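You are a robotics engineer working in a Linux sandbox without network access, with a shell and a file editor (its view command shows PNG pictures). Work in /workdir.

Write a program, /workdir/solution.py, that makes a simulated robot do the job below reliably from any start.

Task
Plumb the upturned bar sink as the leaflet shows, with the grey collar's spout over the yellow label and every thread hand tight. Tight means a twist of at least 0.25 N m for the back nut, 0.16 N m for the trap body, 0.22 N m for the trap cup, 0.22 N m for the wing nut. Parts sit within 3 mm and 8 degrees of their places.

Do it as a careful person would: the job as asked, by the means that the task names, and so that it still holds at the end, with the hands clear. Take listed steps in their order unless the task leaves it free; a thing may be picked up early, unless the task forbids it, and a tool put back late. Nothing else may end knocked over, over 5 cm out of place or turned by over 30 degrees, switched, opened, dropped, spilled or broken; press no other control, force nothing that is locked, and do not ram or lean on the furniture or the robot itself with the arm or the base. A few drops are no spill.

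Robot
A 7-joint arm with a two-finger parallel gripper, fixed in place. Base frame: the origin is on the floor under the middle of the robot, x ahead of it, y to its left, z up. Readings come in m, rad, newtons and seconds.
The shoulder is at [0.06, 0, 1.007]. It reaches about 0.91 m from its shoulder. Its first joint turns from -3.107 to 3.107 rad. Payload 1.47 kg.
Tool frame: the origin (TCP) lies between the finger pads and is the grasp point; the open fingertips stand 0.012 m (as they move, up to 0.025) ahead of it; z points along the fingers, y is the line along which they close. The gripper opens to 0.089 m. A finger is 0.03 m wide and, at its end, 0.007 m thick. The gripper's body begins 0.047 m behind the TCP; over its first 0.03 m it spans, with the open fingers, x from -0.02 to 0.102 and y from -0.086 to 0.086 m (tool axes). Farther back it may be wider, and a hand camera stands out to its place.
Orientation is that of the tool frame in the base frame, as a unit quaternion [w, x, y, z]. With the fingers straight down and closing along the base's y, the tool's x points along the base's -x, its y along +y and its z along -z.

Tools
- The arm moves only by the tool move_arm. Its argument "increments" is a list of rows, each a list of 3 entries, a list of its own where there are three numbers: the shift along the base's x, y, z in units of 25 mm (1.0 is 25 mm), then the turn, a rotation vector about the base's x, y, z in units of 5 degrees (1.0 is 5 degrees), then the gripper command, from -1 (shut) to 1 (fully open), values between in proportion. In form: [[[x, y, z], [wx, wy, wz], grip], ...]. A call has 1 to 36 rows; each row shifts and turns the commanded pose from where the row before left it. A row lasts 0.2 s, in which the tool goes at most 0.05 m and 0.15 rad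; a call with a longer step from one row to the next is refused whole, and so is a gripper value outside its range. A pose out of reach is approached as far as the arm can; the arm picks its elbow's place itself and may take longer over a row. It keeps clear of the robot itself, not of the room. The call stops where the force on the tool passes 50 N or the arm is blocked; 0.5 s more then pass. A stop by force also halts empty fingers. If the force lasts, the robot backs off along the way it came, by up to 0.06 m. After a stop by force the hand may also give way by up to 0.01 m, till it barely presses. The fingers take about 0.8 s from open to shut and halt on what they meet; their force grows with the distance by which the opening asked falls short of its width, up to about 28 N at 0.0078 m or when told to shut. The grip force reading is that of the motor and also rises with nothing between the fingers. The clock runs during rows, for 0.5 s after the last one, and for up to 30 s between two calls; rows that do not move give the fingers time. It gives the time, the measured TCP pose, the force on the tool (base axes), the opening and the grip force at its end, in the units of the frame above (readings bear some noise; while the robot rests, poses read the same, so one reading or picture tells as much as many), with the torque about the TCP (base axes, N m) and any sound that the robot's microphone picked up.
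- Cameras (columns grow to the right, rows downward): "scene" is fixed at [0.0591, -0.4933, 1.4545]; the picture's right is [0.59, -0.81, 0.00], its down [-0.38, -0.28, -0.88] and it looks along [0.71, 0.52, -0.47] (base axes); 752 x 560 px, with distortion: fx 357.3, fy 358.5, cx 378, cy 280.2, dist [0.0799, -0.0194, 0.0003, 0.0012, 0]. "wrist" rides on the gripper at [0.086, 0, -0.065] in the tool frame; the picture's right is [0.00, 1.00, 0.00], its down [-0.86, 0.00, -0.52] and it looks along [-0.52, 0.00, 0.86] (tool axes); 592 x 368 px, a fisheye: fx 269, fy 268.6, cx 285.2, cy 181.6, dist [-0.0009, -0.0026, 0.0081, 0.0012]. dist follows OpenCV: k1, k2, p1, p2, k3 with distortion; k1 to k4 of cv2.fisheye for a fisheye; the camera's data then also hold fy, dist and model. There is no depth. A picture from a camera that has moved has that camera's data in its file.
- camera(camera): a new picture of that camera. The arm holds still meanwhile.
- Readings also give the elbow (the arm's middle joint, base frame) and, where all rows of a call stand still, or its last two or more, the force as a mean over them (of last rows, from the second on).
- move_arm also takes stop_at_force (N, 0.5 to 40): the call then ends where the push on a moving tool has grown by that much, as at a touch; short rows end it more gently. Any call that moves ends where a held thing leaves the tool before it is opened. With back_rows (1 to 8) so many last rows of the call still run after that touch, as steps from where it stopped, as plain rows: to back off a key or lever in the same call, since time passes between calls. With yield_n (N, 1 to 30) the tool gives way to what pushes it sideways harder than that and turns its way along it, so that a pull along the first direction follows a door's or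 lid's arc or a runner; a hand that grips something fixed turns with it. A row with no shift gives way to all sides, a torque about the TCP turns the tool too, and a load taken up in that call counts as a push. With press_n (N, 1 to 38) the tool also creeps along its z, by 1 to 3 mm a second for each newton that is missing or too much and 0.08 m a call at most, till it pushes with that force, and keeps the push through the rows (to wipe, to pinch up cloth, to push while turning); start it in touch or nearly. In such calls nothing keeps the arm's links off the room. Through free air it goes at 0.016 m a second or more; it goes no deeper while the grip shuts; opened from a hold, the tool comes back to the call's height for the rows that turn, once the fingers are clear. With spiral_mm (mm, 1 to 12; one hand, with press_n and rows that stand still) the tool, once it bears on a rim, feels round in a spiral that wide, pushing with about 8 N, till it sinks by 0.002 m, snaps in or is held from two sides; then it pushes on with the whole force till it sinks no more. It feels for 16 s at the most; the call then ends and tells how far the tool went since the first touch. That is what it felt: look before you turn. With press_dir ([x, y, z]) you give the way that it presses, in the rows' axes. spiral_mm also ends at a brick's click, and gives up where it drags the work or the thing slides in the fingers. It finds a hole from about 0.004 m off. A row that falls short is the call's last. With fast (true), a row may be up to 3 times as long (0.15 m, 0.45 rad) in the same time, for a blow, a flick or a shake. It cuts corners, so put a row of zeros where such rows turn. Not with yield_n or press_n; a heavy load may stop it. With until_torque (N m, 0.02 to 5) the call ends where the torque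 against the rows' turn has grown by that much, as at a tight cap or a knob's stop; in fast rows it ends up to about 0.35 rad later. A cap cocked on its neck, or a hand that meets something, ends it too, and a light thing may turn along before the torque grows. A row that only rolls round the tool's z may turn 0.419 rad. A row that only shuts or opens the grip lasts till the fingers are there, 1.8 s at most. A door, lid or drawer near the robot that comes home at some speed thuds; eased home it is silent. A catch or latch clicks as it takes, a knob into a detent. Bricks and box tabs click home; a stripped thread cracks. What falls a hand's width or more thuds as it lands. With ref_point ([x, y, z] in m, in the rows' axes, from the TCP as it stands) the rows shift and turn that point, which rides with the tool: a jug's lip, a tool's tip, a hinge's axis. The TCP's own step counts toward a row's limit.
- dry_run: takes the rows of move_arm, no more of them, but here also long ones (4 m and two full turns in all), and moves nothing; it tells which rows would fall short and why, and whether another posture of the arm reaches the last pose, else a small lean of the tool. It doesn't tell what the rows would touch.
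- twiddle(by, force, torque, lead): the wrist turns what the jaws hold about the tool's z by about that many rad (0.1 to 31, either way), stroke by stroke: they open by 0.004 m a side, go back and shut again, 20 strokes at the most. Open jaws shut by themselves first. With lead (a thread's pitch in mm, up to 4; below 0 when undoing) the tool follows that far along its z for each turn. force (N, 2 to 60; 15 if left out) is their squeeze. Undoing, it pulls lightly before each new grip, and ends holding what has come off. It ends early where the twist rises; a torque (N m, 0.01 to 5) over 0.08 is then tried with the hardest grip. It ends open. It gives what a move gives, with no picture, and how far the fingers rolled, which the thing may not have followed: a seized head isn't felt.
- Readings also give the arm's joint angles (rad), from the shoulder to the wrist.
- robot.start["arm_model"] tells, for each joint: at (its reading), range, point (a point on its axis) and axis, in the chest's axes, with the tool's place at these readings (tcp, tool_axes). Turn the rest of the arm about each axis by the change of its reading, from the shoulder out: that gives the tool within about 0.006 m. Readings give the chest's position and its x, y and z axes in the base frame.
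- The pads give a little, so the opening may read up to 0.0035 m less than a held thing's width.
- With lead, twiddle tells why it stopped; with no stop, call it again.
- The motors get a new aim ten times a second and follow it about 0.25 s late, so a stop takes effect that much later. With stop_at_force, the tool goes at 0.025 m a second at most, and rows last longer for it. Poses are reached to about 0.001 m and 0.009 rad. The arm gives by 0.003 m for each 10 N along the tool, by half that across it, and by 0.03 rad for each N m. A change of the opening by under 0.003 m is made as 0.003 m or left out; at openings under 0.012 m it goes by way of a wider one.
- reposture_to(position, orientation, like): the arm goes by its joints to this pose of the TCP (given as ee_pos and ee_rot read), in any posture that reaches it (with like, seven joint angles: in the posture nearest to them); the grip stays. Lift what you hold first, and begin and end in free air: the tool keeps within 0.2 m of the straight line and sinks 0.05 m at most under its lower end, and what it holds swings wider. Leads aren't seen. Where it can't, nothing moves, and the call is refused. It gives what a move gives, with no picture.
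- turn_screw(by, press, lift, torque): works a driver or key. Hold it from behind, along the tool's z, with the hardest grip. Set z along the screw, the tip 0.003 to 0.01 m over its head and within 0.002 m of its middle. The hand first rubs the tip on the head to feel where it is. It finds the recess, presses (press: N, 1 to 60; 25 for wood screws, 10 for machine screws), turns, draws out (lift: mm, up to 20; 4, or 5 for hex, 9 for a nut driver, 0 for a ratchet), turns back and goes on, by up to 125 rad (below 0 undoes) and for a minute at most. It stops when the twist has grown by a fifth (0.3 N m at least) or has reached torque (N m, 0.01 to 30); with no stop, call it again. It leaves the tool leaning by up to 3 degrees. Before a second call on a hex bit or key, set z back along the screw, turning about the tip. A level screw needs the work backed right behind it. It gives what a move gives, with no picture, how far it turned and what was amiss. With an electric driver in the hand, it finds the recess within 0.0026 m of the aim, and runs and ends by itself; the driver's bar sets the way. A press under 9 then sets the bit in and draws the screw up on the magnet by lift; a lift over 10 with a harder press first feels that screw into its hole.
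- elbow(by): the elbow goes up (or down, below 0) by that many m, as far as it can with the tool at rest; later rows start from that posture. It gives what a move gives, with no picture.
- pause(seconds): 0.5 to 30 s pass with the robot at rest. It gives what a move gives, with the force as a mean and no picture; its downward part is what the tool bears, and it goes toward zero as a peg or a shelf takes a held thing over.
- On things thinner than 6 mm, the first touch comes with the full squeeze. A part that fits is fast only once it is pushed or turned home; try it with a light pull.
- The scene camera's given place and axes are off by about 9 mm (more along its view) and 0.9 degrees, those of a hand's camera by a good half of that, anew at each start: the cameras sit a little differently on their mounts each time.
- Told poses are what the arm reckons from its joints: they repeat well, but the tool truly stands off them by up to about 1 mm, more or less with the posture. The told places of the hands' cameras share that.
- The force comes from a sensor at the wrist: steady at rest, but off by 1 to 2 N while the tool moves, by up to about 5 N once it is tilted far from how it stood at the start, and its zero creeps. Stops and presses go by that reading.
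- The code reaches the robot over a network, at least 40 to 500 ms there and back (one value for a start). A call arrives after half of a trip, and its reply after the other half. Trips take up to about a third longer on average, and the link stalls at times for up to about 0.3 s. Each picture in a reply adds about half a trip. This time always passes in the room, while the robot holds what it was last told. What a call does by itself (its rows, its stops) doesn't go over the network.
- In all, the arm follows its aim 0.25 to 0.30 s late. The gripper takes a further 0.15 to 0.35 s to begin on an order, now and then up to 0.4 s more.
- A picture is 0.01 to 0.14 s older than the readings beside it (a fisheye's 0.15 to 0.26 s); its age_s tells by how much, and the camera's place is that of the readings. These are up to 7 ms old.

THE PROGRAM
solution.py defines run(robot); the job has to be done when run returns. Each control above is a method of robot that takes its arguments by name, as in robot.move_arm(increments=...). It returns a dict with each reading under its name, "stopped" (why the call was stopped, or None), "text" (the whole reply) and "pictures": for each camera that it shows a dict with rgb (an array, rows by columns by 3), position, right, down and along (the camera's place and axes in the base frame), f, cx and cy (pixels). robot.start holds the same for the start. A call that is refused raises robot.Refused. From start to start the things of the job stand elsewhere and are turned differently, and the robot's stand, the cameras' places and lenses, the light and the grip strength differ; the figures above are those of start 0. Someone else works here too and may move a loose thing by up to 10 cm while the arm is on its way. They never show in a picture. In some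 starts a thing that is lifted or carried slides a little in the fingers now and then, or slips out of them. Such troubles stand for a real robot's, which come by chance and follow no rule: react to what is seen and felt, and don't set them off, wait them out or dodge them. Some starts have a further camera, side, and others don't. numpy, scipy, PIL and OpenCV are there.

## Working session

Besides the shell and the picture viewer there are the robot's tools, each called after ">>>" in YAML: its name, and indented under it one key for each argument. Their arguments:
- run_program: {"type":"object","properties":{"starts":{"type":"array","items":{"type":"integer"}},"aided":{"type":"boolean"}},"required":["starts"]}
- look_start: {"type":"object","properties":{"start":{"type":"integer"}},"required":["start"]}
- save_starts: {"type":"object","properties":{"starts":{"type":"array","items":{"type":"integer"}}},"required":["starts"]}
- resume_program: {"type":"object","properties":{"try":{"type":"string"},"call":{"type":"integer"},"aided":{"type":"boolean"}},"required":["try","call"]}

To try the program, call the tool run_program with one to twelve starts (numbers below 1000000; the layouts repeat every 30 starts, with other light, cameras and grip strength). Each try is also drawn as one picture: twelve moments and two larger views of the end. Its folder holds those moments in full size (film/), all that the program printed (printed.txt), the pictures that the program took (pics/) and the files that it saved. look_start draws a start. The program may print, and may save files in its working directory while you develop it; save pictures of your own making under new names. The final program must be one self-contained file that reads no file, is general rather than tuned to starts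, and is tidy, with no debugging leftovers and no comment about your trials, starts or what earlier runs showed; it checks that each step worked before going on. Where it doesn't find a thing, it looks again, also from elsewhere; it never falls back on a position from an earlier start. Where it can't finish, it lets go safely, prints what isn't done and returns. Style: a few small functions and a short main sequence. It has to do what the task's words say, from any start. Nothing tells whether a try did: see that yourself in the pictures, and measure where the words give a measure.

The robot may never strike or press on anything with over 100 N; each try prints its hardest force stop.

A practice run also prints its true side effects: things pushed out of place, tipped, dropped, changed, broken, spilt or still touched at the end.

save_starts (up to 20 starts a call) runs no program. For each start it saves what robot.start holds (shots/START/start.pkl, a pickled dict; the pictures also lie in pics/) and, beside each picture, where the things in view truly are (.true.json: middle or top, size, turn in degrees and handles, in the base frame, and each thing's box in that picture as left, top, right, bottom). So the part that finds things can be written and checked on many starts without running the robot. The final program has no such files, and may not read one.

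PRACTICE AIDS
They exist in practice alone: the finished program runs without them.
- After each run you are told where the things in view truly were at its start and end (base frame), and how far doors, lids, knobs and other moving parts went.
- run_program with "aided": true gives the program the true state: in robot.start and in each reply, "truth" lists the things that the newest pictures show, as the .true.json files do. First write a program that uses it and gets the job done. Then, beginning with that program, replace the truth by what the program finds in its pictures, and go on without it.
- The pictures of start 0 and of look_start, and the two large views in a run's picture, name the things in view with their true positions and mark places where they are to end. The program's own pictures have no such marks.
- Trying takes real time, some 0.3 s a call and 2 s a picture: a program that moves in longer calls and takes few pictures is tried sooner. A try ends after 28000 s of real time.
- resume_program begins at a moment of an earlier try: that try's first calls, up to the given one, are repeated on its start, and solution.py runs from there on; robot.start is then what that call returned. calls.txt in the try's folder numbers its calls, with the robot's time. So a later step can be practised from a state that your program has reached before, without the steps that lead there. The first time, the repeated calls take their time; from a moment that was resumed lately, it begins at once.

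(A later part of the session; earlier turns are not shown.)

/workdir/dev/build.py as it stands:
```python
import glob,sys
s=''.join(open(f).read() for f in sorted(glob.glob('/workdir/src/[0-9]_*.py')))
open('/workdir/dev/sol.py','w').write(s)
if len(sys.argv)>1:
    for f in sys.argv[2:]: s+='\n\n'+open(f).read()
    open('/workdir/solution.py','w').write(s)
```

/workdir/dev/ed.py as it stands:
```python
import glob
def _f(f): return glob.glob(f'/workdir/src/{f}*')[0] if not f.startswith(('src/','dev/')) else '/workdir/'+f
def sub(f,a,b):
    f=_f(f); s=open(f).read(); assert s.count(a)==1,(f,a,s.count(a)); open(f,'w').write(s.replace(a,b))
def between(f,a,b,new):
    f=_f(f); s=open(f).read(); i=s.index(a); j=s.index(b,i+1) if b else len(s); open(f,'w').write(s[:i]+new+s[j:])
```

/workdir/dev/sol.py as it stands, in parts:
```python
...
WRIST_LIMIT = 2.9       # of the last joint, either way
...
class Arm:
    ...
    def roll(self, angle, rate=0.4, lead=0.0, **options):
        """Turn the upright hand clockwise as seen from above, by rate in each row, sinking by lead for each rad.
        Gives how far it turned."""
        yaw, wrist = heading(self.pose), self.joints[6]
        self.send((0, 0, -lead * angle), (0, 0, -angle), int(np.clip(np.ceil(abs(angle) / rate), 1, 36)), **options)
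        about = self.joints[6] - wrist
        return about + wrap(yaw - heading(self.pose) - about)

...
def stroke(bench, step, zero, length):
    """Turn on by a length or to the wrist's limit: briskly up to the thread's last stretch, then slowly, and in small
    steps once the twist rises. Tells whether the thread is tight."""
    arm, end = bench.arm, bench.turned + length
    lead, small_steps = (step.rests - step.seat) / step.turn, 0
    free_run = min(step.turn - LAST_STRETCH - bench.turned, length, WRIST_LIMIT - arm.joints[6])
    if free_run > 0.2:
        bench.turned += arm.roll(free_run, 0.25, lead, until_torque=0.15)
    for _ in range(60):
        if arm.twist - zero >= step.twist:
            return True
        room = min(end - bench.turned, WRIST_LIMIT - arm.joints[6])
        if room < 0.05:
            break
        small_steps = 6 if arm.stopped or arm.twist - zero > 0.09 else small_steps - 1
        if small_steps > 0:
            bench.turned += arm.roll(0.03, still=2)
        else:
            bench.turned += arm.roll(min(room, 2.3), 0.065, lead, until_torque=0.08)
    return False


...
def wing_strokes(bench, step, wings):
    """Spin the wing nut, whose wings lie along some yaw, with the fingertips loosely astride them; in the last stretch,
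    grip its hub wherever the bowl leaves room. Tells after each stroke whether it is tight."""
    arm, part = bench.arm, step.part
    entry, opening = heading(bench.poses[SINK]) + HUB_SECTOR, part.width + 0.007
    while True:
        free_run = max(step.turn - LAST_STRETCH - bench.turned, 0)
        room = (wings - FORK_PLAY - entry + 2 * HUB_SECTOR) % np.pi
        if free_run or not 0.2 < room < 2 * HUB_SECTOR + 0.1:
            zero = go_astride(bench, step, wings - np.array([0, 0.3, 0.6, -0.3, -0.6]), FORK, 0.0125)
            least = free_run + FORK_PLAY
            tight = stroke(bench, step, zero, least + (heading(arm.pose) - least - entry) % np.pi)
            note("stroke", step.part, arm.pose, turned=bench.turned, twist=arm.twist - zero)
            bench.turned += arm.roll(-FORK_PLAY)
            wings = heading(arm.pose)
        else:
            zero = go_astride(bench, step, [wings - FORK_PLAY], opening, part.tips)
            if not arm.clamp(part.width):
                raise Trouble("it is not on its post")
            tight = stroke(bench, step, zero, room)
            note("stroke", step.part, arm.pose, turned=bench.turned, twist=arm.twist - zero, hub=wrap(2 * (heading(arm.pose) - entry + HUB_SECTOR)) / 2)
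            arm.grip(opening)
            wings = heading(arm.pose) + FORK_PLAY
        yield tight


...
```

```bash
cd /workdir/dev; cat > p.py <<'E'
from ed import *
sub('6_','''            tight = stroke(bench, step, zero, room)
''','''            seating = arm.roll(room, 0.13, until_torque=0.15)
            bench.turned += seating
            tight = stroke(bench, step, zero, room - seating)
''')
sub('6_','''    arm, end = bench.arm, bench.turned + length
''','''    arm, end, opening = bench.arm, bench.turned + length, bench.arm.opening
''')
sub('6_','''        if arm.twist - zero >= step.twist:
            return True
        room = min(end - bench.turned, WRIST_LIMIT - arm.joints[6])
        if room < 0.05:
            break
''','''        room = min(end - bench.turned, WRIST_LIMIT - arm.joints[6])
        slipped, tight = arm.opening < opening - 0.006, arm.twist - zero >= step.twist
        if slipped or tight or room < 0.05:
            return tight and not slipped
''')
E
python3 p.py; cd ..; for r in 052_start323 052_start324 052_start317; do echo $r; grep -n "^@@" runs/$r/log.txt | cut -c1-160; done; cat src/5_pick*
```

```text
052_start323
428:@@ upper black gasket: it does not go over its post
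635:@@ trap body: a move was stopped (the held thing left the tool; the commanded pose is now the measured one)
821:@@ red seal: a move was stopped (the held thing left the tool; the commanded pose is now the measured one)
895:@@ red seal: it sits askew in the fingers
904:@@ red seal: it slipped out of the fingers
965:@@ red seal: a move was stopped (the held thing left the tool; the commanded pose is now the measured one)
1022:@@ red seal: the lift was stopped (stopped in row 6: the held thing left the tool; the commanded pose is now the measured one)
1091:@@ red seal: the hand did not get through (stopped in row 2: the held thing left the tool; the commanded pose is now the measured one)
1203:@@ dip tube: a move was stopped (the held thing left the tool; the commanded pose is now the measured one)
1387:@@ All parts are fitted.
052_start324
751:@@ red seal: a move was stopped (the held thing left the tool; the commanded pose is now the measured one)
793:@@ red seal: the fingers met something on the way down
830:@@ red seal: the fingers met something on the way down
1068:@@ All parts are fitted.
052_start317
424:@@ upper black gasket: it sits askew in the fingers
433:@@ upper black gasket: it slipped out of the fingers
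708:@@ trap body: a move was stopped (the held thing left the tool; the commanded pose is now the measured one)
866:@@ red seal: a move was stopped (the held thing left the tool; the commanded pose is now the measured one)
1022:@@ trap cup: the lift was stopped (stopped in row 6: the held thing left the tool; the commanded pose is now the measured one)
1185:@@ All parts are fitted.


# ---------------------------------------------------------------- picking up and setting down

TILTS = (-0.35, -0.17, 0, 0.09, 0.17, 0.27, 0.38, 0.5, 0.6, 0.68, 0.76, 0.84)


@dataclass
class Hold:
    """A way to hold a part."""
    part: Part
    inside: np.ndarray          # the part's pose in the tool frame
    width: float                # of what is between the fingers
    opening: float              # with which they come and go
    final: bool                 # whether the part can go to its place like this
    cost: float

    @property
    def hang(self):
        """How far the fingers or the part reach from the TCP."""
        return max(0.025, norm(self.inside[:3, 3]))

    def corners(self, tool):
        """The corners of the part at a tool pose, as balls of no size."""
        points = [(x + ahead * (half_x + rounding), y + aside * (half_y + rounding), z) for x, y, half_x, half_y, rounding in self.part.boxes
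                  for ahead, aside, z in product((-1, 1), (-1, 1), (-self.part.origin, self.part.height))]
        return np.c_[carry(tool @ self.inside, points), np.zeros(len(points))]

    def tool(self, pos, yaw):
        """The tool pose that holds the part level at pos while the hand faces yaw."""
        tool = inv(self.inside)
        facing = tool[:2, 0] + tool[:2, 2]
        return frame(pos, yaw - np.arctan2(facing[1], facing[0])) @ tool


def alike(part, pose, yaw):
    """Of the poses in which a part looks the same, the one that is turned nearest to a yaw."""
    turn = yaw - heading(pose)
    return pose @ frame((), part.period * round(turn / part.period) if part.period else turn)


def pinch(point, ground, yaw, tilt, roll, width):
    """The tool pose that puts the fingertips at a point, or as near to it as the ground lets them."""
    slope = abs(np.sin(tilt))
    edge = min(0.015, 0.0025 / max(slope, 0.01))        # from the point to the fingertips' low corner
    z = max(point[2], ground + 0.001 + edge * slope)
    return hand((*point[:2], z), yaw, tilt, roll) @ frame((np.sign(tilt) * (0.015 - edge), 0, -tip(width)))


def directions(bench, part, turn, sunk, on_rails):
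    """Yaws of the hand that suit a part, each with how far it is off the best one."""
    pose, rails = bench.poses[part], heading(bench.poses[REST])
    if part.along:
        axis, skews = heading(pose) + turn, (0,) if part.becomes else (0, -0.4, 0.4, -0.8, 0.8)
    elif sunk:
        axis, skews = rails, (0, -0.12, 0.12)
    else:
        yaws = bench.arm.bearing(pose[:3, 3]) + np.arange(-2.8, 2.9, 0.2)
        return [(yaw, 0) for yaw in yaws if not on_rails or abs(np.sin(yaw - rails)) > 0.55]
    return [(axis + flip + skew, abs(skew)) for flip, skew in product((0, np.pi), skews)]


def holds(bench, part, grip, spare):
    """The ways to take a part where it lies, each with its tool pose. If it lies askew, the hand leans with it and
    keeps away from its low side."""
    (grip_x, turn, width), lying = grip, bench.poses[part]
    level = frame(lying[:3, 3], heading(lying))
    ground, slant = level[2, 3] - part.origin, lying @ inv(level)
    on_rails = abs(ground - RAILS) < 0.001 and slant_of(lying) < 0.001
    sunk = on_rails and part is WASHER and not spare
    rolls = (0, -0.13, 0.13, -0.26, 0.26, -0.45, 0.45) if part.becomes and part.along else (0,)
    for (yaw, skew), tilt, roll, side in product(directions(bench, part, turn, sunk, on_rails), {part.tilt, *TILTS}, rolls, part.sides):
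        pose = alike(part, level, yaw)
        across = frame((), yaw)[:3, 1]
        held = width / 2 - np.sqrt(part.bore ** 2 - 0.015 ** 2) if side else width
        opening = 0.05 if skew > 0.2 else held + (0.01 if side else 0.012 if part is WING_NUT else 0.015)
        point = carry(pose, (grip_x, 0, part.tips)) + side * (width - held) / 2 * across
        lowest = ground - 0.008 * sunk + (held / 2 + 0.015) * abs(np.sin(roll))
        if lowest > point[2] + 0.007:
            continue
        tool = pinch(point, lowest, yaw, tilt, roll, held)
        final = (0 <= tilt <= 0.17 if part is WASHER else tilt == part.tilt) and skew < 0.2 and bool(side) == part.soft
        final = final and (not part.becomes or not spare and np.cos(yaw - heading(pose)) > 0)
        uphill = slant[2, :3] @ across
        cost = 2 * (not final) + abs(tilt) * (1 + 4 * part.soft) + 0.5 * (tilt < 0) + skew + abs(roll) + 0.25 * abs(side)
        cost += 0.05 * abs(wrap(yaw - bench.arm.bearing(point))) + 8 * (-side * uphill if side else abs(uphill))
        cost += 0.2 * abs(np.sin(yaw - heading(pose))) * (part is COLLAR)
        cost += 0.5 * sum(norm(point - place) < 0.04 and np.cos(yaw - tried) > 0.8 for place, tried in bench.missed)
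        yield Hold(part, inv(tool) @ pose, held, opening, final, cost), slant @ tool


def over_part(hold, tool):
    """The pose from which a part is looked at before it is taken."""
    return raised(tool, hold.part.height - hold.part.tips + 0.045)


def line_of_sight(hold, tool):
    """Balls along the way from the camera over a part down to the part."""
    lens, place = carry(over_part(hold, tool), CAMERA), carry(tool, hold.inside[:3, 3])
    return np.linspace((*lens, 0.015), (*place, 0), 20)[:-1]


def spares_spout(hold):
    """Whether the fingers keep off the spout of a part that has one."""
    tips = np.vstack([hand_balls(width, inv(hold.inside)) for width in (hold.opening, hold.width)])
    has_spout = hold.part in (COLLAR, BODY) or len(hold.part.boxes) > 2
    return not has_spout or prism_gap(tips[tips[:, 3] < 0.005], np.eye(4), hold.part.boxes[-1:], 1) > 0.003


def choose_hold(bench, step, part):
    """The best hold that the arm reaches with room for the hand, and its tool pose."""
    arm, pose = bench.arm, bench.poses[part]
    ground = pose[2, 3] - part.origin
    but = (part, REST) if part.soft or slant_of(pose) > 0.001 else (part,)
    usual = (part.grip_x, 0, part.width)
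    for margin, (spare, grip) in product((0.002, -0.006), enumerate([usual, *(part.spare_grips or [usual])])):
        rooms = [(bench.clearance(hand_balls(hold.opening, tool), but, ground), hold, tool)
                 for hold, tool in holds(bench, part, grip, spare) if spares_spout(hold)]
        for room, hold, tool in sorted(rooms, key=lambda option: option[1].cost - 50 * min(option[0], 0.012)):
            if (room > margin and arm.reaches(tool) and arm.reaches(over_part(hold, tool))
                    and bench.clearance(arm.balls(tool, hold.opening), but, ground) > margin
                    and (margin < 0 or bench.clearance(line_of_sight(hold, tool), but, ground) > 0)
                    and (part is not step.part or not hold.final or approach(bench, step, hold, 0.05) is not None)):
                return hold, tool
    del bench.poses[part]
    raise Trouble("the hand finds no room to take it")


def hover(bench, step):
    """Choose a hold and look at the part from just above it; choose anew if it lies otherwise than was thought."""
    for leeway in (0.3, 0.3, 0.5, 0.8):
        hold, tool = choose_hold(bench, step, bench.form(step.part))
        bench.arm.travel(over_part(hold, tool), bench.cruise(), hold.opening)
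        bench.locate(step.part)
        if hold.part in bench.poses:
            thought = tool @ hold.inside
            pose = bench.poses[hold.part] = alike(hold.part, bench.poses[hold.part], heading(thought))
            if norm(between(thought, pose) * (0, 0, 60, 2, 2, 1)) < leeway:
                return hold, pose @ inv(hold.inside)
    raise Trouble("it cannot be made out")


def pick_up(bench, step):
    arm, (hold, tool) = bench.arm, hover(bench, step)
    part, pose = hold.part, bench.poses.pop(hold.part)
    bench.missed.append((pose[:3, 3], heading(tool)))
    above = raised(tool, part.height - part.tips + 0.012)
    arm.move(above)
    arm.settle(above, hold.inside[:3, 3])
    thin = part.height < 0.006 and carry(inv(hold.inside), (0, 0, tip(hold.width)))[2] > 0
    advance = max(tip(hold.width) - tip(hold.opening), 0)
    touched = arm.feel(raised(tool, -advance - 0.003 * thin), 3)
    short = (arm.pose - tool)[2, 3]
    if touched and short > 0.002:
        raise Trouble("the fingers met something on the way down")
    arm.go(raised(tool, short + max(advance + 0.0004, 0.001)) if touched or thin else tool)
    if not arm.clamp(hold.width, curved=hold.width < part.bore):
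        raise Trouble("the fingers did not close on it")
    across = hold.inside[1, 3]
    hold.inside = inv(arm.pose) @ pose
    hold.inside[1, 3] = across
    bench.held = hold
    bench.missed.pop()


def check_hold(bench, view):
    """See where the level part sits in the fingers, as it may have slid down."""
    hold, arm = bench.held, bench.arm
    if not arm.holds:
        raise Trouble("it slipped out of the fingers")
    taken = arm.pose @ hold.inside
    note("hold", hold.part, taken)
    fits = [trace(view, hold.part.outline, raised(taken, -slid), 0.004) for slid in np.arange(-0.002, 0.009, 0.002)]
    pose, share = min(fits, key=lambda fit: norm((fit[0] - taken)[:2, 3]) + 0.3 * abs(fit[0] - taken)[2, 3] - 0.008 * fit[1])
    note("plan", hold.part, pose, share=share, shift=1000 * (inv(arm.pose) @ pose - hold.inside)[:3, 3])
    if share < 0.25:
        raise Trouble("it sits askew in the fingers")
    hold.inside = inv(arm.pose) @ pose


def let_go(bench):
    bench.arm.grip(bench.held.opening)
    bench.held = None


def low_way(bench, goal, bow):
    """Poses and postures that carry the held part to over a goal, no higher than the things near it ask and bowing in
    towards the robot by some way, or None if the arm cannot go like that."""
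    arm, hold, way = bench.arm, bench.held, []

    def balls(pose, joints):
        return np.vstack([arm.balls(pose, hold.width, joints), hold.corners(pose)])

    if arm.posture(goal) is None:
        return None
    shift, turns = (goal - arm.aim)[:3, 3] * (1, 1, 0), arm.posture(goal) - arm.joints
    for share in np.linspace(0, 1, int(max((norm(shift) + 2 * bow) / 0.08, (norm(turns[4:]) + abs(turns[0])) / 0.5)) + 2):
        joints = arm.joints + share * turns
        pose = arm.chain(joints)[0]
        pose[:3, 3] = arm.aim[:3, 3] + share * shift
        pose = arm.outwards(pose, -2 * bow * np.sqrt(share * (1 - share)))
        pose = raised(pose, max(bench.headroom(balls(pose, joints)), (goal - pose)[2, 3] - RAMP * (1 - share) * norm(shift)))
        way.append((pose, arm.posture(pose, joints)))
        if way[-1][1] is None:
            return None
    passing = [joints for start, end in zip(way, way[1:]) for joints in np.linspace(start[1], end[1], 8)]
    return way if all(bench.clearance(balls(arm.chain(joints)[0], joints)) > 0.002 for joints in passing) else None


def bring(bench, *goals):
    """Take the hand to the last of some poses: low if it carries a part, else high and by way of them all."""
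    arm, hold = bench.arm, bench.held
    way = hold and next(filter(None, (low_way(bench, goals[-1], bow) for bow in (0, 0.1, 0.2))), None)
    note("way", SINK, goals[-1], low=[round(p[2, 3], 3) for p, _ in (way or [])], j=arm.joints)
    if way:
        if arm.go(way[0][0], step=0.025):
            raise Trouble(f"the lift was stopped ({arm.stopped})")
        for pose, joints in way[1:]:
            arm.swing(pose, joints)
        note("way", SINK, goals[-1], j=arm.joints - arm.posture(goals[-1]))
        arm.move(goals[-1], stop_at_force=8)
    else:
        for goal in goals:
            arm.travel(goal, bench.cruise(hold.hang if hold else 0.025))


def parking(bench, hold):
    """An open place with room for hand and wrist: the tool pose that sets the part there, and an upright one high by it."""
    arm, best = bench.arm, (0.002, None)
    for place, turn in product(bench.open_places()[:100], (-1.05, 1.05, -1.57, 1.57)):
        yaw = arm.bearing(place) + turn
        goal = hold.tool(place + (0, 0, hold.part.origin), yaw)
        room = bench.clearance(np.vstack([arm.balls(goal, hold.opening), hold.corners(goal)])) if arm.reaches(goal) else 0
        best = max(best, (room, goal, hand(place + (0, 0, 0.1), yaw)), key=lambda option: option[0])
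        if room > 0.02:
            break
    if best[1] is None:
        raise Trouble("there is no open place for it")
    return best[1], arm.way_up(best[2], bench.cruise(hold.hang))[-1]


def set_aside(bench):
    """Stand the held part on an open place, where the upright hand can take it."""
    arm, hold = bench.arm, bench.held
    if hold.part.becomes and hold.final:
        hold.part, hold.inside, hold.final = hold.part.becomes, hold.inside @ hold.part.laid, False
    goal, upright = parking(bench, hold)
    bring(bench, upright, raised(goal, 0.045))
    arm.feel(raised(goal, -0.006), 3)
    if not arm.holds:
        raise Trouble("it slipped out of the fingers")
    pose = arm.pose @ hold.inside
    let_go(bench)
    bench.poses[hold.part] = frame((*pose[:2, 3], TABLE + hold.part.origin), heading(pose))
    arm.move(raised(arm.aim, 0.03), step=0.01)
    arm.travel(upright, upright[2, 3])


def rake(bench, form, place):
    """Push what lies at a place a little way into the open with the shut fingers, so that it settles where it can be taken."""
    arm, ground, options = bench.arm, place[2] - form.origin, []
    for way, side, (tilt, aside) in product(np.arange(0, 6.2, 0.3), (-1, 1), ((0, 0), (0, 0.012), (0.38, 0.012), (0.38, 0.022), (0.68, 0.022))):
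        path = frame((*place[:2], ground), way)
        points = carry(path, [(x, -side * aside, 0) for x in np.linspace(-form.radius - 0.018, 0.03, 5)])
        tools = [pinch(point, ground + min(0.005, form.height / 2), way + side * np.pi / 2, tilt, 0, 0) for point in points]
        room = bench.clearance(np.vstack([hand_balls(0, tool) for tool in tools]), (), ground)
        end = carry(path, (0.04 + form.radius, 0, 0))
        worth = min(bench.clearance(np.array([[*end, 0]]), (), ground), 0.05) + min(bench.inland(end), 0.15) - aside
        options += [(worth + 5 * min(room, 0.006), tools[0], tools[-1])] * int(room > 0)
    for _, start, end in sorted(options, key=lambda option: -option[0]):
        if all(arm.reaches(tool) and bench.clearance(arm.balls(tool, 0), (), ground) > 0 for tool in (start, end, raised(start, 0.08))):
            arm.travel(raised(start, 0.08), bench.cruise(), 0)
            if not arm.feel(start, 3):
                arm.feel(end, 5)
            arm.go(frame(-0.1 * (end - start)[:3, 3]) @ raised(arm.aim, 0.01))
            return


def seek(bench, step):
    """Look closely at the likeliest places of a lost part, and rake one that fails twice. Tells whether it was found."""
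    for _ in range(4):
        form = bench.find_lost(step.part)
        if not form:
            break
        place = bench.poses[form][:3, 3]
        try:
            hover(bench, step)
            return bool(choose_hold(bench, step, bench.form(step.part)))
        except Trouble:
            bench.poses.pop(bench.form(step.part), None)
            bench.in_vain.append(place)
        if any(norm(place - other) < 0.02 for other in bench.in_vain[:-1]):
            note("rake", form, frame(place))
            rake(bench, form, place)
            break
    return False


def fetch(bench, step):
    """Take a step's part in a hold that fits its place, by way of open places if need be."""
    if step.part.colour in PALE and not bench.before:
        bench.before = bench.look_at_sink()
    for _ in range(6):
        pick_up(bench, step)
        if bench.held.final and bench.held.part is step.part:
            return
        set_aside(bench)
    raise Trouble("no hold fits its place")
```

```bash
cd /workdir; sed -n '405,428p;872,904p' runs/052_start323/log.txt | cut -c1-190 | grep -v "swing"; echo; sed -n '400,433p' runs/052_start317/log.txt | cut -c1-190 | grep -v swing
```

```text
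320 516.0 pick_up>pick_up mov [0.4201, 0.3979, 0.7982] y0.79 t0 j0.03 F[0.1, -0.6, -0.1] T0.01 o0.0228 g0.2 
321 518.3 pick_up>pick_up>feel mov [0.4201, 0.3983, 0.7808] y0.79 t0 j0.03 F[-0.3, -0.5, 0.7] T0.0 o0.0228 g0.1 STOP stopped in row 7: the force on the tool changed by as much as was asked; 
322 519.1 pick_up>pick_up mov [0.42, 0.398, 0.7817] y0.79 t0 j0.03 F[-0.1, -0.6, 0.1] T0.0 o0.0228 g0.1 
323 520.7 pick_up>pick_up>grip mov [0.42, 0.398, 0.7817] y0.79 t0 j0.03 F[0.0, -0.5, 0.0] T0.01 o0.0117 g25.8 
324 pick_up camera
## took upper black gasket  at [0.436  0.3822 0.756 ] yaw 45.5 ERR [-0.  -0.8 -0.5] 137.5 tilt 0
## way sink low=[0.81, 0.83, 0.89, 0.91, 0.94, 0.97] j=[0.85, 0.48, -0.01, 1.97, 0.02, 0.69, 0.03] at [0.5364 0.1801 0.9665] yaw -87.5 ERR [ 19.7  50.1 226.5] 3.5 tilt 0
325 521.9 line_up>sight_post>bring mov [0.4198, 0.3979, 0.8079] y0.79 t0 j0.03 F[-0.1, -0.6, -0.4] T0.01 o0.0117 g26.0 
326 523.1 line_up>sight_post>bring rep [0.4434, 0.3542, 0.8282] y0.33 t0 j0.41 F[0.0, -0.4, -0.1] T0.01 o0.0117 g25.9 
327 524.5 line_up>sight_post>bring rep [0.4664, 0.3107, 0.8879] y-0.13 t0 j0.79 F[0.2, -0.4, 0.0] T0.0 o0.0117 g26.0 
328 525.7 line_up>sight_post>bring rep [0.4901, 0.2668, 0.9105] y-0.60 t0 j1.14 F[0.0, -0.3, -0.4] T0.01 o0.0117 g25.5 
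329 527.1 line_up>sight_post>bring rep [0.5134, 0.2234, 0.9441] y-1.06 t0 j1.51 F[-0.1, -0.3, -0.1] T0.0 o0.0117 g25.9 
330 528.5 line_up>sight_post>bring rep [0.5368, 0.1797, 0.9668] y-1.53 t0 j1.88 F[-0.2, -0.6, -0.1] T0.01 o0.0117 g25.8 
## way sink j=[0.11, 0.0, -0.11, 0.0, 0.02, -0.0, -0.02] at [0.5364 0.1801 0.9665] yaw -87.5 ERR [ 19.7  50.1 226.5] 3.5 tilt 0
331 529.3 line_up>sight_post>bring mov [0.5367, 0.1799, 0.9667] y-1.53 t0 j1.88 F[-0.2, -0.5, 0.1] T0.0 o0.0117 g25.8 
332 line_up>sight_post camera
## track sink share=1.0 at [0.5162 0.1294 0.74  ] yaw -91.5 ERR [-0.4 -0.6  0. ] -0.5 tilt 0
## hold upper black gasket  at [0.5143 0.179  0.9409] yaw -87.4 ERR [0.3 0.  0.4] 137.6 tilt 0
## plan upper black gasket share=0.58 shift=[0.17, 0.12, 0.0] at [0.5142 0.1789 0.9409] yaw -87.4 ERR [ 0.2 -0.1  0.4] 137.6 tilt 0
333 532.3 line_up mov [0.5322, 0.1294, 0.9506] y-1.53 t11 j1.86 F[0.0, -0.4, -0.2] T0.01 o0.0117 g25.7 
334 533.4 line_up mov [0.5321, 0.1302, 0.9376] y-1.53 t10 j1.86 F[0.1, -0.5, 0.0] T0.02 o0.0117 g25.8 
335 534.9 hook_on>feel mov [0.5318, 0.1299, 0.9276] y-1.53 t10 j1.86 F[-1.1, -0.7, 3.1] T0.03 o0.0015 g0.0 STOP stopped in row 6: the held thing left the tool; the commanded pose is now the 
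## hook upper black gasket  at [0.5142 0.129  0.8983] yaw -87.4 ERR [-2.8 -1.  58.8] 103.6 tilt 0
@@ upper black gasket: it does not go over its post
709 1252.5 pick_up>pick_up>settle mov [0.4586, 0.2516, 0.7921] y1.75 t0 j-1.18 F[-0.5, -1.3, 0.2] T-0.01 o0.0207 g0.1 
710 1253.5 pick_up>pick_up>settle mov [0.4571, 0.2507, 0.792] y1.75 t0 j-1.18 F[-0.5, -1.3, 0.1] T-0.01 o0.0207 g0.1 
711 1254.5 pick_up>pick_up>settle mov [0.4572, 0.2508, 0.7921] y1.75 t0 j-1.18 F[-0.5, -1.3, 0.1] T-0.01 o0.0207 g0.0 
712 1255.5 pick_up>pick_up>settle mov [0.4582, 0.2516, 0.7921] y1.75 t0 j-1.18 F[-0.4, -1.3, 0.1] T-0.01 o0.0207 g0.1 
713 1257.5 pick_up>pick_up>feel mov [0.4583, 0.2514, 0.7729] y1.75 t0 j-1.18 F[-0.2, -1.4, 0.2] T-0.01 o0.0207 g0.1 
714 1258.3 pick_up>pick_up mov [0.4583, 0.2514, 0.7732] y1.75 t0 j-1.18 F[-0.2, -1.6, 0.3] T-0.01 o0.0207 g0.0 
715 1259.9 pick_up>pick_up>grip mov [0.458, 0.2516, 0.7741] y1.75 t0 j-1.18 F[-0.6, -2.1, 1.9] T-0.05 o0.0063 g26.8 
716 pick_up camera
## took red seal  at [0.4813 0.2554 0.7506] yaw 100.4 ERR [-0.7 -7.6 -0.4] -18.6 tilt 166
## way sink low=[0.95, 1.0, 1.0, 1.0, 1.0, 1.0, 1.02] j=[0.54, 0.33, 0.02, 2.24, -0.02, 0.57, -1.18] at [0.5054 0.1835 1.0246] yaw -52.8 ERR [-11.9  53.5 284.6] 39.2 tilt 0
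717 1262.3 line_up>sight_post>bring mov [0.4578, 0.2513, 0.9483] y1.75 t0 j-1.19 F[-0.3, -1.4, -0.3] T-0.01 o0.0057 g26.5 
718 1263.6 line_up>sight_post>bring rep [0.4654, 0.2394, 0.9999] y1.31 t0 j-0.77 F[-0.3, -1.4, 0.0] T-0.01 o0.0057 g26.8 
719 1264.9 line_up>sight_post>bring rep [0.4736, 0.2281, 1.0014] y0.86 t0 j-0.35 F[-0.5, -1.1, 0.1] T-0.01 o0.0057 g27.1 
720 1266.1 line_up>sight_post>bring rep [0.4814, 0.2167, 1.001] y0.41 t0 j0.07 F[-0.3, -1.3, 0.1] T-0.01 o0.0057 g26.7 
721 1267.4 line_up>sight_post>bring rep [0.4893, 0.2058, 1.0031] y-0.03 t0 j0.48 F[-0.5, -1.1, 0.0] T-0.01 o0.0057 g26.7 
722 1268.6 line_up>sight_post>bring rep [0.4972, 0.1945, 1.0041] y-0.47 t0 j0.89 F[-0.4, -1.4, 0.2] T-0.01 o0.0057 g26.9 
723 1269.9 line_up>sight_post>bring rep [0.5055, 0.1828, 1.0252] y-0.92 t0 j1.31 F[-0.5, -1.3, -0.2] T-0.02 o0.0057 g26.2 
## way sink j=[0.01, 0.0, -0.01, -0.0, -0.0, 0.0, 0.0] at [0.5054 0.1835 1.0246] yaw -52.8 ERR [-11.9  53.5 284.6] 39.2 tilt 0
724 1270.7 line_up>sight_post>bring mov [0.5053, 0.1835, 1.0247] y-0.92 t0 j1.31 F[-0.5, -1.2, -0.1] T-0.02 o0.0051 g26.7 
725 line_up>sight_post camera
## track sink share=0.65 at [0.5169 0.1296 0.74  ] yaw -92.1 ERR [-0.4 -0.4  0. ] -0.1 tilt 0
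## hold red seal  at [0.4863 0.1695 1.0012] yaw -52.8 ERR [-6.7 12.5  3.2] -32.8 tilt 158
## plan red seal share=0.2 shift=[1.16, 0.41, 8.0] at [0.4866 0.1684 0.9932] yaw -52.8 ERR [-6.4 11.4 -4.8] -32.8 tilt 158
@@ red seal: it sits askew in the fingers
## way sink low=[1.0, 1.0, 1.0, 0.91] j=[0.4, 0.01, -0.01, 1.86, 0.0, 1.27, 1.31] at [0.7383 0.1349 0.8085] yaw -49.8 ERR [221.1   4.9  68.5] 42.2 tilt 0
726 1271.9 free_hand>set_aside>bring mov [0.5053, 0.1834, 1.0036] y-0.92 t0 j1.31 F[-0.4, -1.4, 0.2] T-0.01 o0.0051 g26.0 
727 1273.0 free_hand>set_aside>bring rep [0.5838, 0.167, 1.0034] y-0.91 t0 j1.21 F[-0.5, -1.1, 0.0] T-0.01 o0.0051 g27.2 
728 1274.4 free_hand>set_aside>bring rep [0.6608, 0.1513, 1.0011] y-0.89 t0 j1.12 F[-0.7, -1.2, 0.1] T-0.01 o0.0051 g26.4 
729 1275.8 free_hand>set_aside>bring rep [0.7384, 0.1348, 0.9067] y-0.87 t0 j1.06 F[-0.3, -1.2, -0.2] T-0.02 o0.0051 g26.3 
## way sink j=[0.0, -0.05, -0.01, -0.2, 0.01, 0.25, -0.0] at [0.7383 0.1349 0.8085] yaw -49.8 ERR [221.1   4.9  68.5] 42.2 tilt 0
730 1280.3 free_hand>set_aside>bring mov [0.7381, 0.1344, 0.8083] y-0.87 t0 j1.06 F[-0.4, -1.3, 0.2] T-0.01 o0.0051 g26.2 
731 1282.3 free_hand>set_aside>feel mov [0.7379, 0.1346, 0.7865] y-0.87 t0 j1.06 F[-0.6, -1.3, 0.0] T-0.01 o0.0 g22.4 STOP stopped in row 8: the held thing left the tool; the commanded pose 
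@@ red seal: it slipped out of the fingers

316 672.0 pick_up>pick_up>hover>travel rep [0.3256, 0.2961, 0.9762] y0.78 t0 j0.05 F[0.3, -0.2, -0.3] T0.02 o0.0708 g0.0 
317 679.0 pick_up>pick_up>hover>travel mov [0.3266, 0.2956, 0.8316] y0.78 t0 j0.05 F[0.2, 0.0, -0.1] T0.02 o0.0232 g0.0 
318 pick_up>pick_up>hover camera
## locate upper black gasket score=0.52 share=0.7 slant=0.0 form=0 all=[[0.52, 0.7]] at [0.3421 0.28   0.756 ] yaw 0.0 ERR [ 0.1 -0.   0.5] 87.0 tilt 0
319 682.4 pick_up>pick_up mov [0.3261, 0.2955, 0.7986] y0.78 t0 j0.06 F[0.1, -0.1, 0.0] T0.02 o0.0232 g0.0 
320 683.8 pick_up>pick_up>settle mov [0.3269, 0.2964, 0.799] y0.78 t0 j0.06 F[0.1, 0.0, -0.1] T0.02 o0.0232 g0.0 
321 685.3 pick_up>pick_up>settle mov [0.3264, 0.2957, 0.7978] y0.78 t0 j0.06 F[0.2, 0.0, -0.1] T0.02 o0.0232 g0.1 
322 688.1 pick_up>pick_up>feel mov [0.3265, 0.296, 0.7812] y0.78 t0 j0.07 F[0.1, -0.2, 0.2] T0.02 o0.0232 g0.1 STOP stopped in row 7: the force on the tool changed by as much as was asked; t
323 689.4 pick_up>pick_up mov [0.3256, 0.2966, 0.7821] y0.78 t0 j0.07 F[0.1, -0.1, -0.2] T0.02 o0.0232 g0.1 
324 691.7 pick_up>pick_up>grip mov [0.3257, 0.2966, 0.782] y0.78 t0 j0.07 F[0.0, -0.1, -0.1] T0.02 o0.0116 g23.3 
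325 pick_up camera
## took upper black gasket  at [0.3415 0.2806 0.756 ] yaw 44.8 ERR [ 0.5 -0.4 -0.5] 132.8 tilt 0
## way sink low=[0.8, 0.84, 0.89, 0.92, 0.97] j=[0.79, 0.13, 0.05, 2.51, -0.01, 0.51, 0.07] at [0.5469 0.1464 0.9672] yaw -58.2 ERR [ -8.1  54.4 227.2] 121.8 tilt 0
326 693.9 line_up>sight_post>bring mov [0.325, 0.2961, 0.8044] y0.78 t0 j0.06 F[0.1, -0.3, -0.3] T0.01 o0.0116 g23.1 
327 695.5 line_up>sight_post>bring rep [0.3814, 0.2585, 0.8448] y0.34 t0 j0.34 F[0.3, -0.2, -0.5] T0.01 o0.0116 g23.3 
328 697.9 line_up>sight_post>bring rep [0.4363, 0.2221, 0.8873] y-0.11 t1 j0.65 F[-0.1, -0.2, -0.2] T0.02 o0.0116 g22.8 
329 699.7 line_up>sight_post>bring rep [0.4916, 0.1842, 0.9184] y-0.57 t0 j0.96 F[0.2, -0.1, -0.2] T0.02 o0.0116 g22.6 
330 701.4 line_up>sight_post>bring rep [0.5466, 0.1462, 0.9673] y-1.01 t0 j1.30 F[0.1, -0.3, -0.2] T0.02 o0.0056 g8.6 
## way sink j=[0.02, -0.0, -0.02, -0.0, 0.0, 0.0, -0.0] at [0.5469 0.1464 0.9672] yaw -58.2 ERR [ -8.1  54.4 227.2] 121.8 tilt 0
331 702.7 line_up>sight_post>bring mov [0.5463, 0.1464, 0.9672] y-1.01 t0 j1.30 F[0.1, 0.0, -0.3] T0.02 o0.0056 g26.9 
332 line_up>sight_post camera
## track sink share=1.0 at [0.5543 0.0922 0.74  ] yaw -179.8 ERR [-0.7  0.2  0. ] 0.2 tilt 0
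## hold upper black gasket  at [0.5271 0.1345 0.9412] yaw -58.0 ERR [-9.9 15.5 10.7] 95.0 tilt 28
## plan upper black gasket share=0.19 shift=[-0.61, 1.0, 6.0] at [0.5259 0.1345 0.9352] yaw -58.0 ERR [-11.1  15.5   4.7] 95.0 tilt 28
@@ upper black gasket: it sits askew in the fingers
## way sink low=[0.94, 0.93, 0.89, 0.81] j=[0.31, 0.13, -0.02, 1.88, 0.01, 1.13, 1.3] at [0.5803 0.35   0.811 ] yaw -27.2 ERR [ 25.3 258.   71. ] 152.8 tilt 0
333 705.0 free_hand>set_aside>bring mov [0.5466, 0.1472, 0.9448] y-1.01 t0 j1.30 F[0.1, -0.2, -0.1] T0.02 o0.0056 g26.8 
334 707.2 free_hand>set_aside>bring rep [0.5576, 0.2135, 0.927] y-0.83 t0 j1.24 F[0.0, -0.5, 0.0] T0.02 o0.0056 g26.9 
335 708.9 free_hand>set_aside>bring rep [0.569, 0.2819, 0.8874] y-0.65 t0 j1.16 F[0.3, -0.2, -0.2] T0.01 o0.0056 g26.8 
336 710.7 free_hand>set_aside>bring rep [0.5805, 0.3495, 0.8109] y-0.48 t0 j1.06 F[0.5, -0.3, -0.2] T0.02 o0.0056 g26.5 
## way sink j=[0.0, 0.0, -0.0, -0.0, 0.0, 0.0, 0.0] at [0.5803 0.35   0.811 ] yaw -27.2 ERR [ 25.3 258.   71. ] 152.8 tilt 0
337 712.8 free_hand>set_aside>bring mov [0.5799, 0.35, 0.8113] y-0.48 t0 j1.07 F[0.2, -0.2, -0.1] T0.02 o0.0056 g26.6 
338 716.4 free_hand>set_aside>feel mov [0.5805, 0.3503, 0.7822] y-0.48 t0 j1.07 F[0.1, -0.3, 0.2] T0.02 o0.0 g5.2 STOP stopped in row 12: the force on the tool changed by as much as was aske
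@@ upper black gasket: it slipped out of the fingers
```

```bash
cd /workdir; python3 dev/build.py x dev/shim.py
```

```text
(no output)
```

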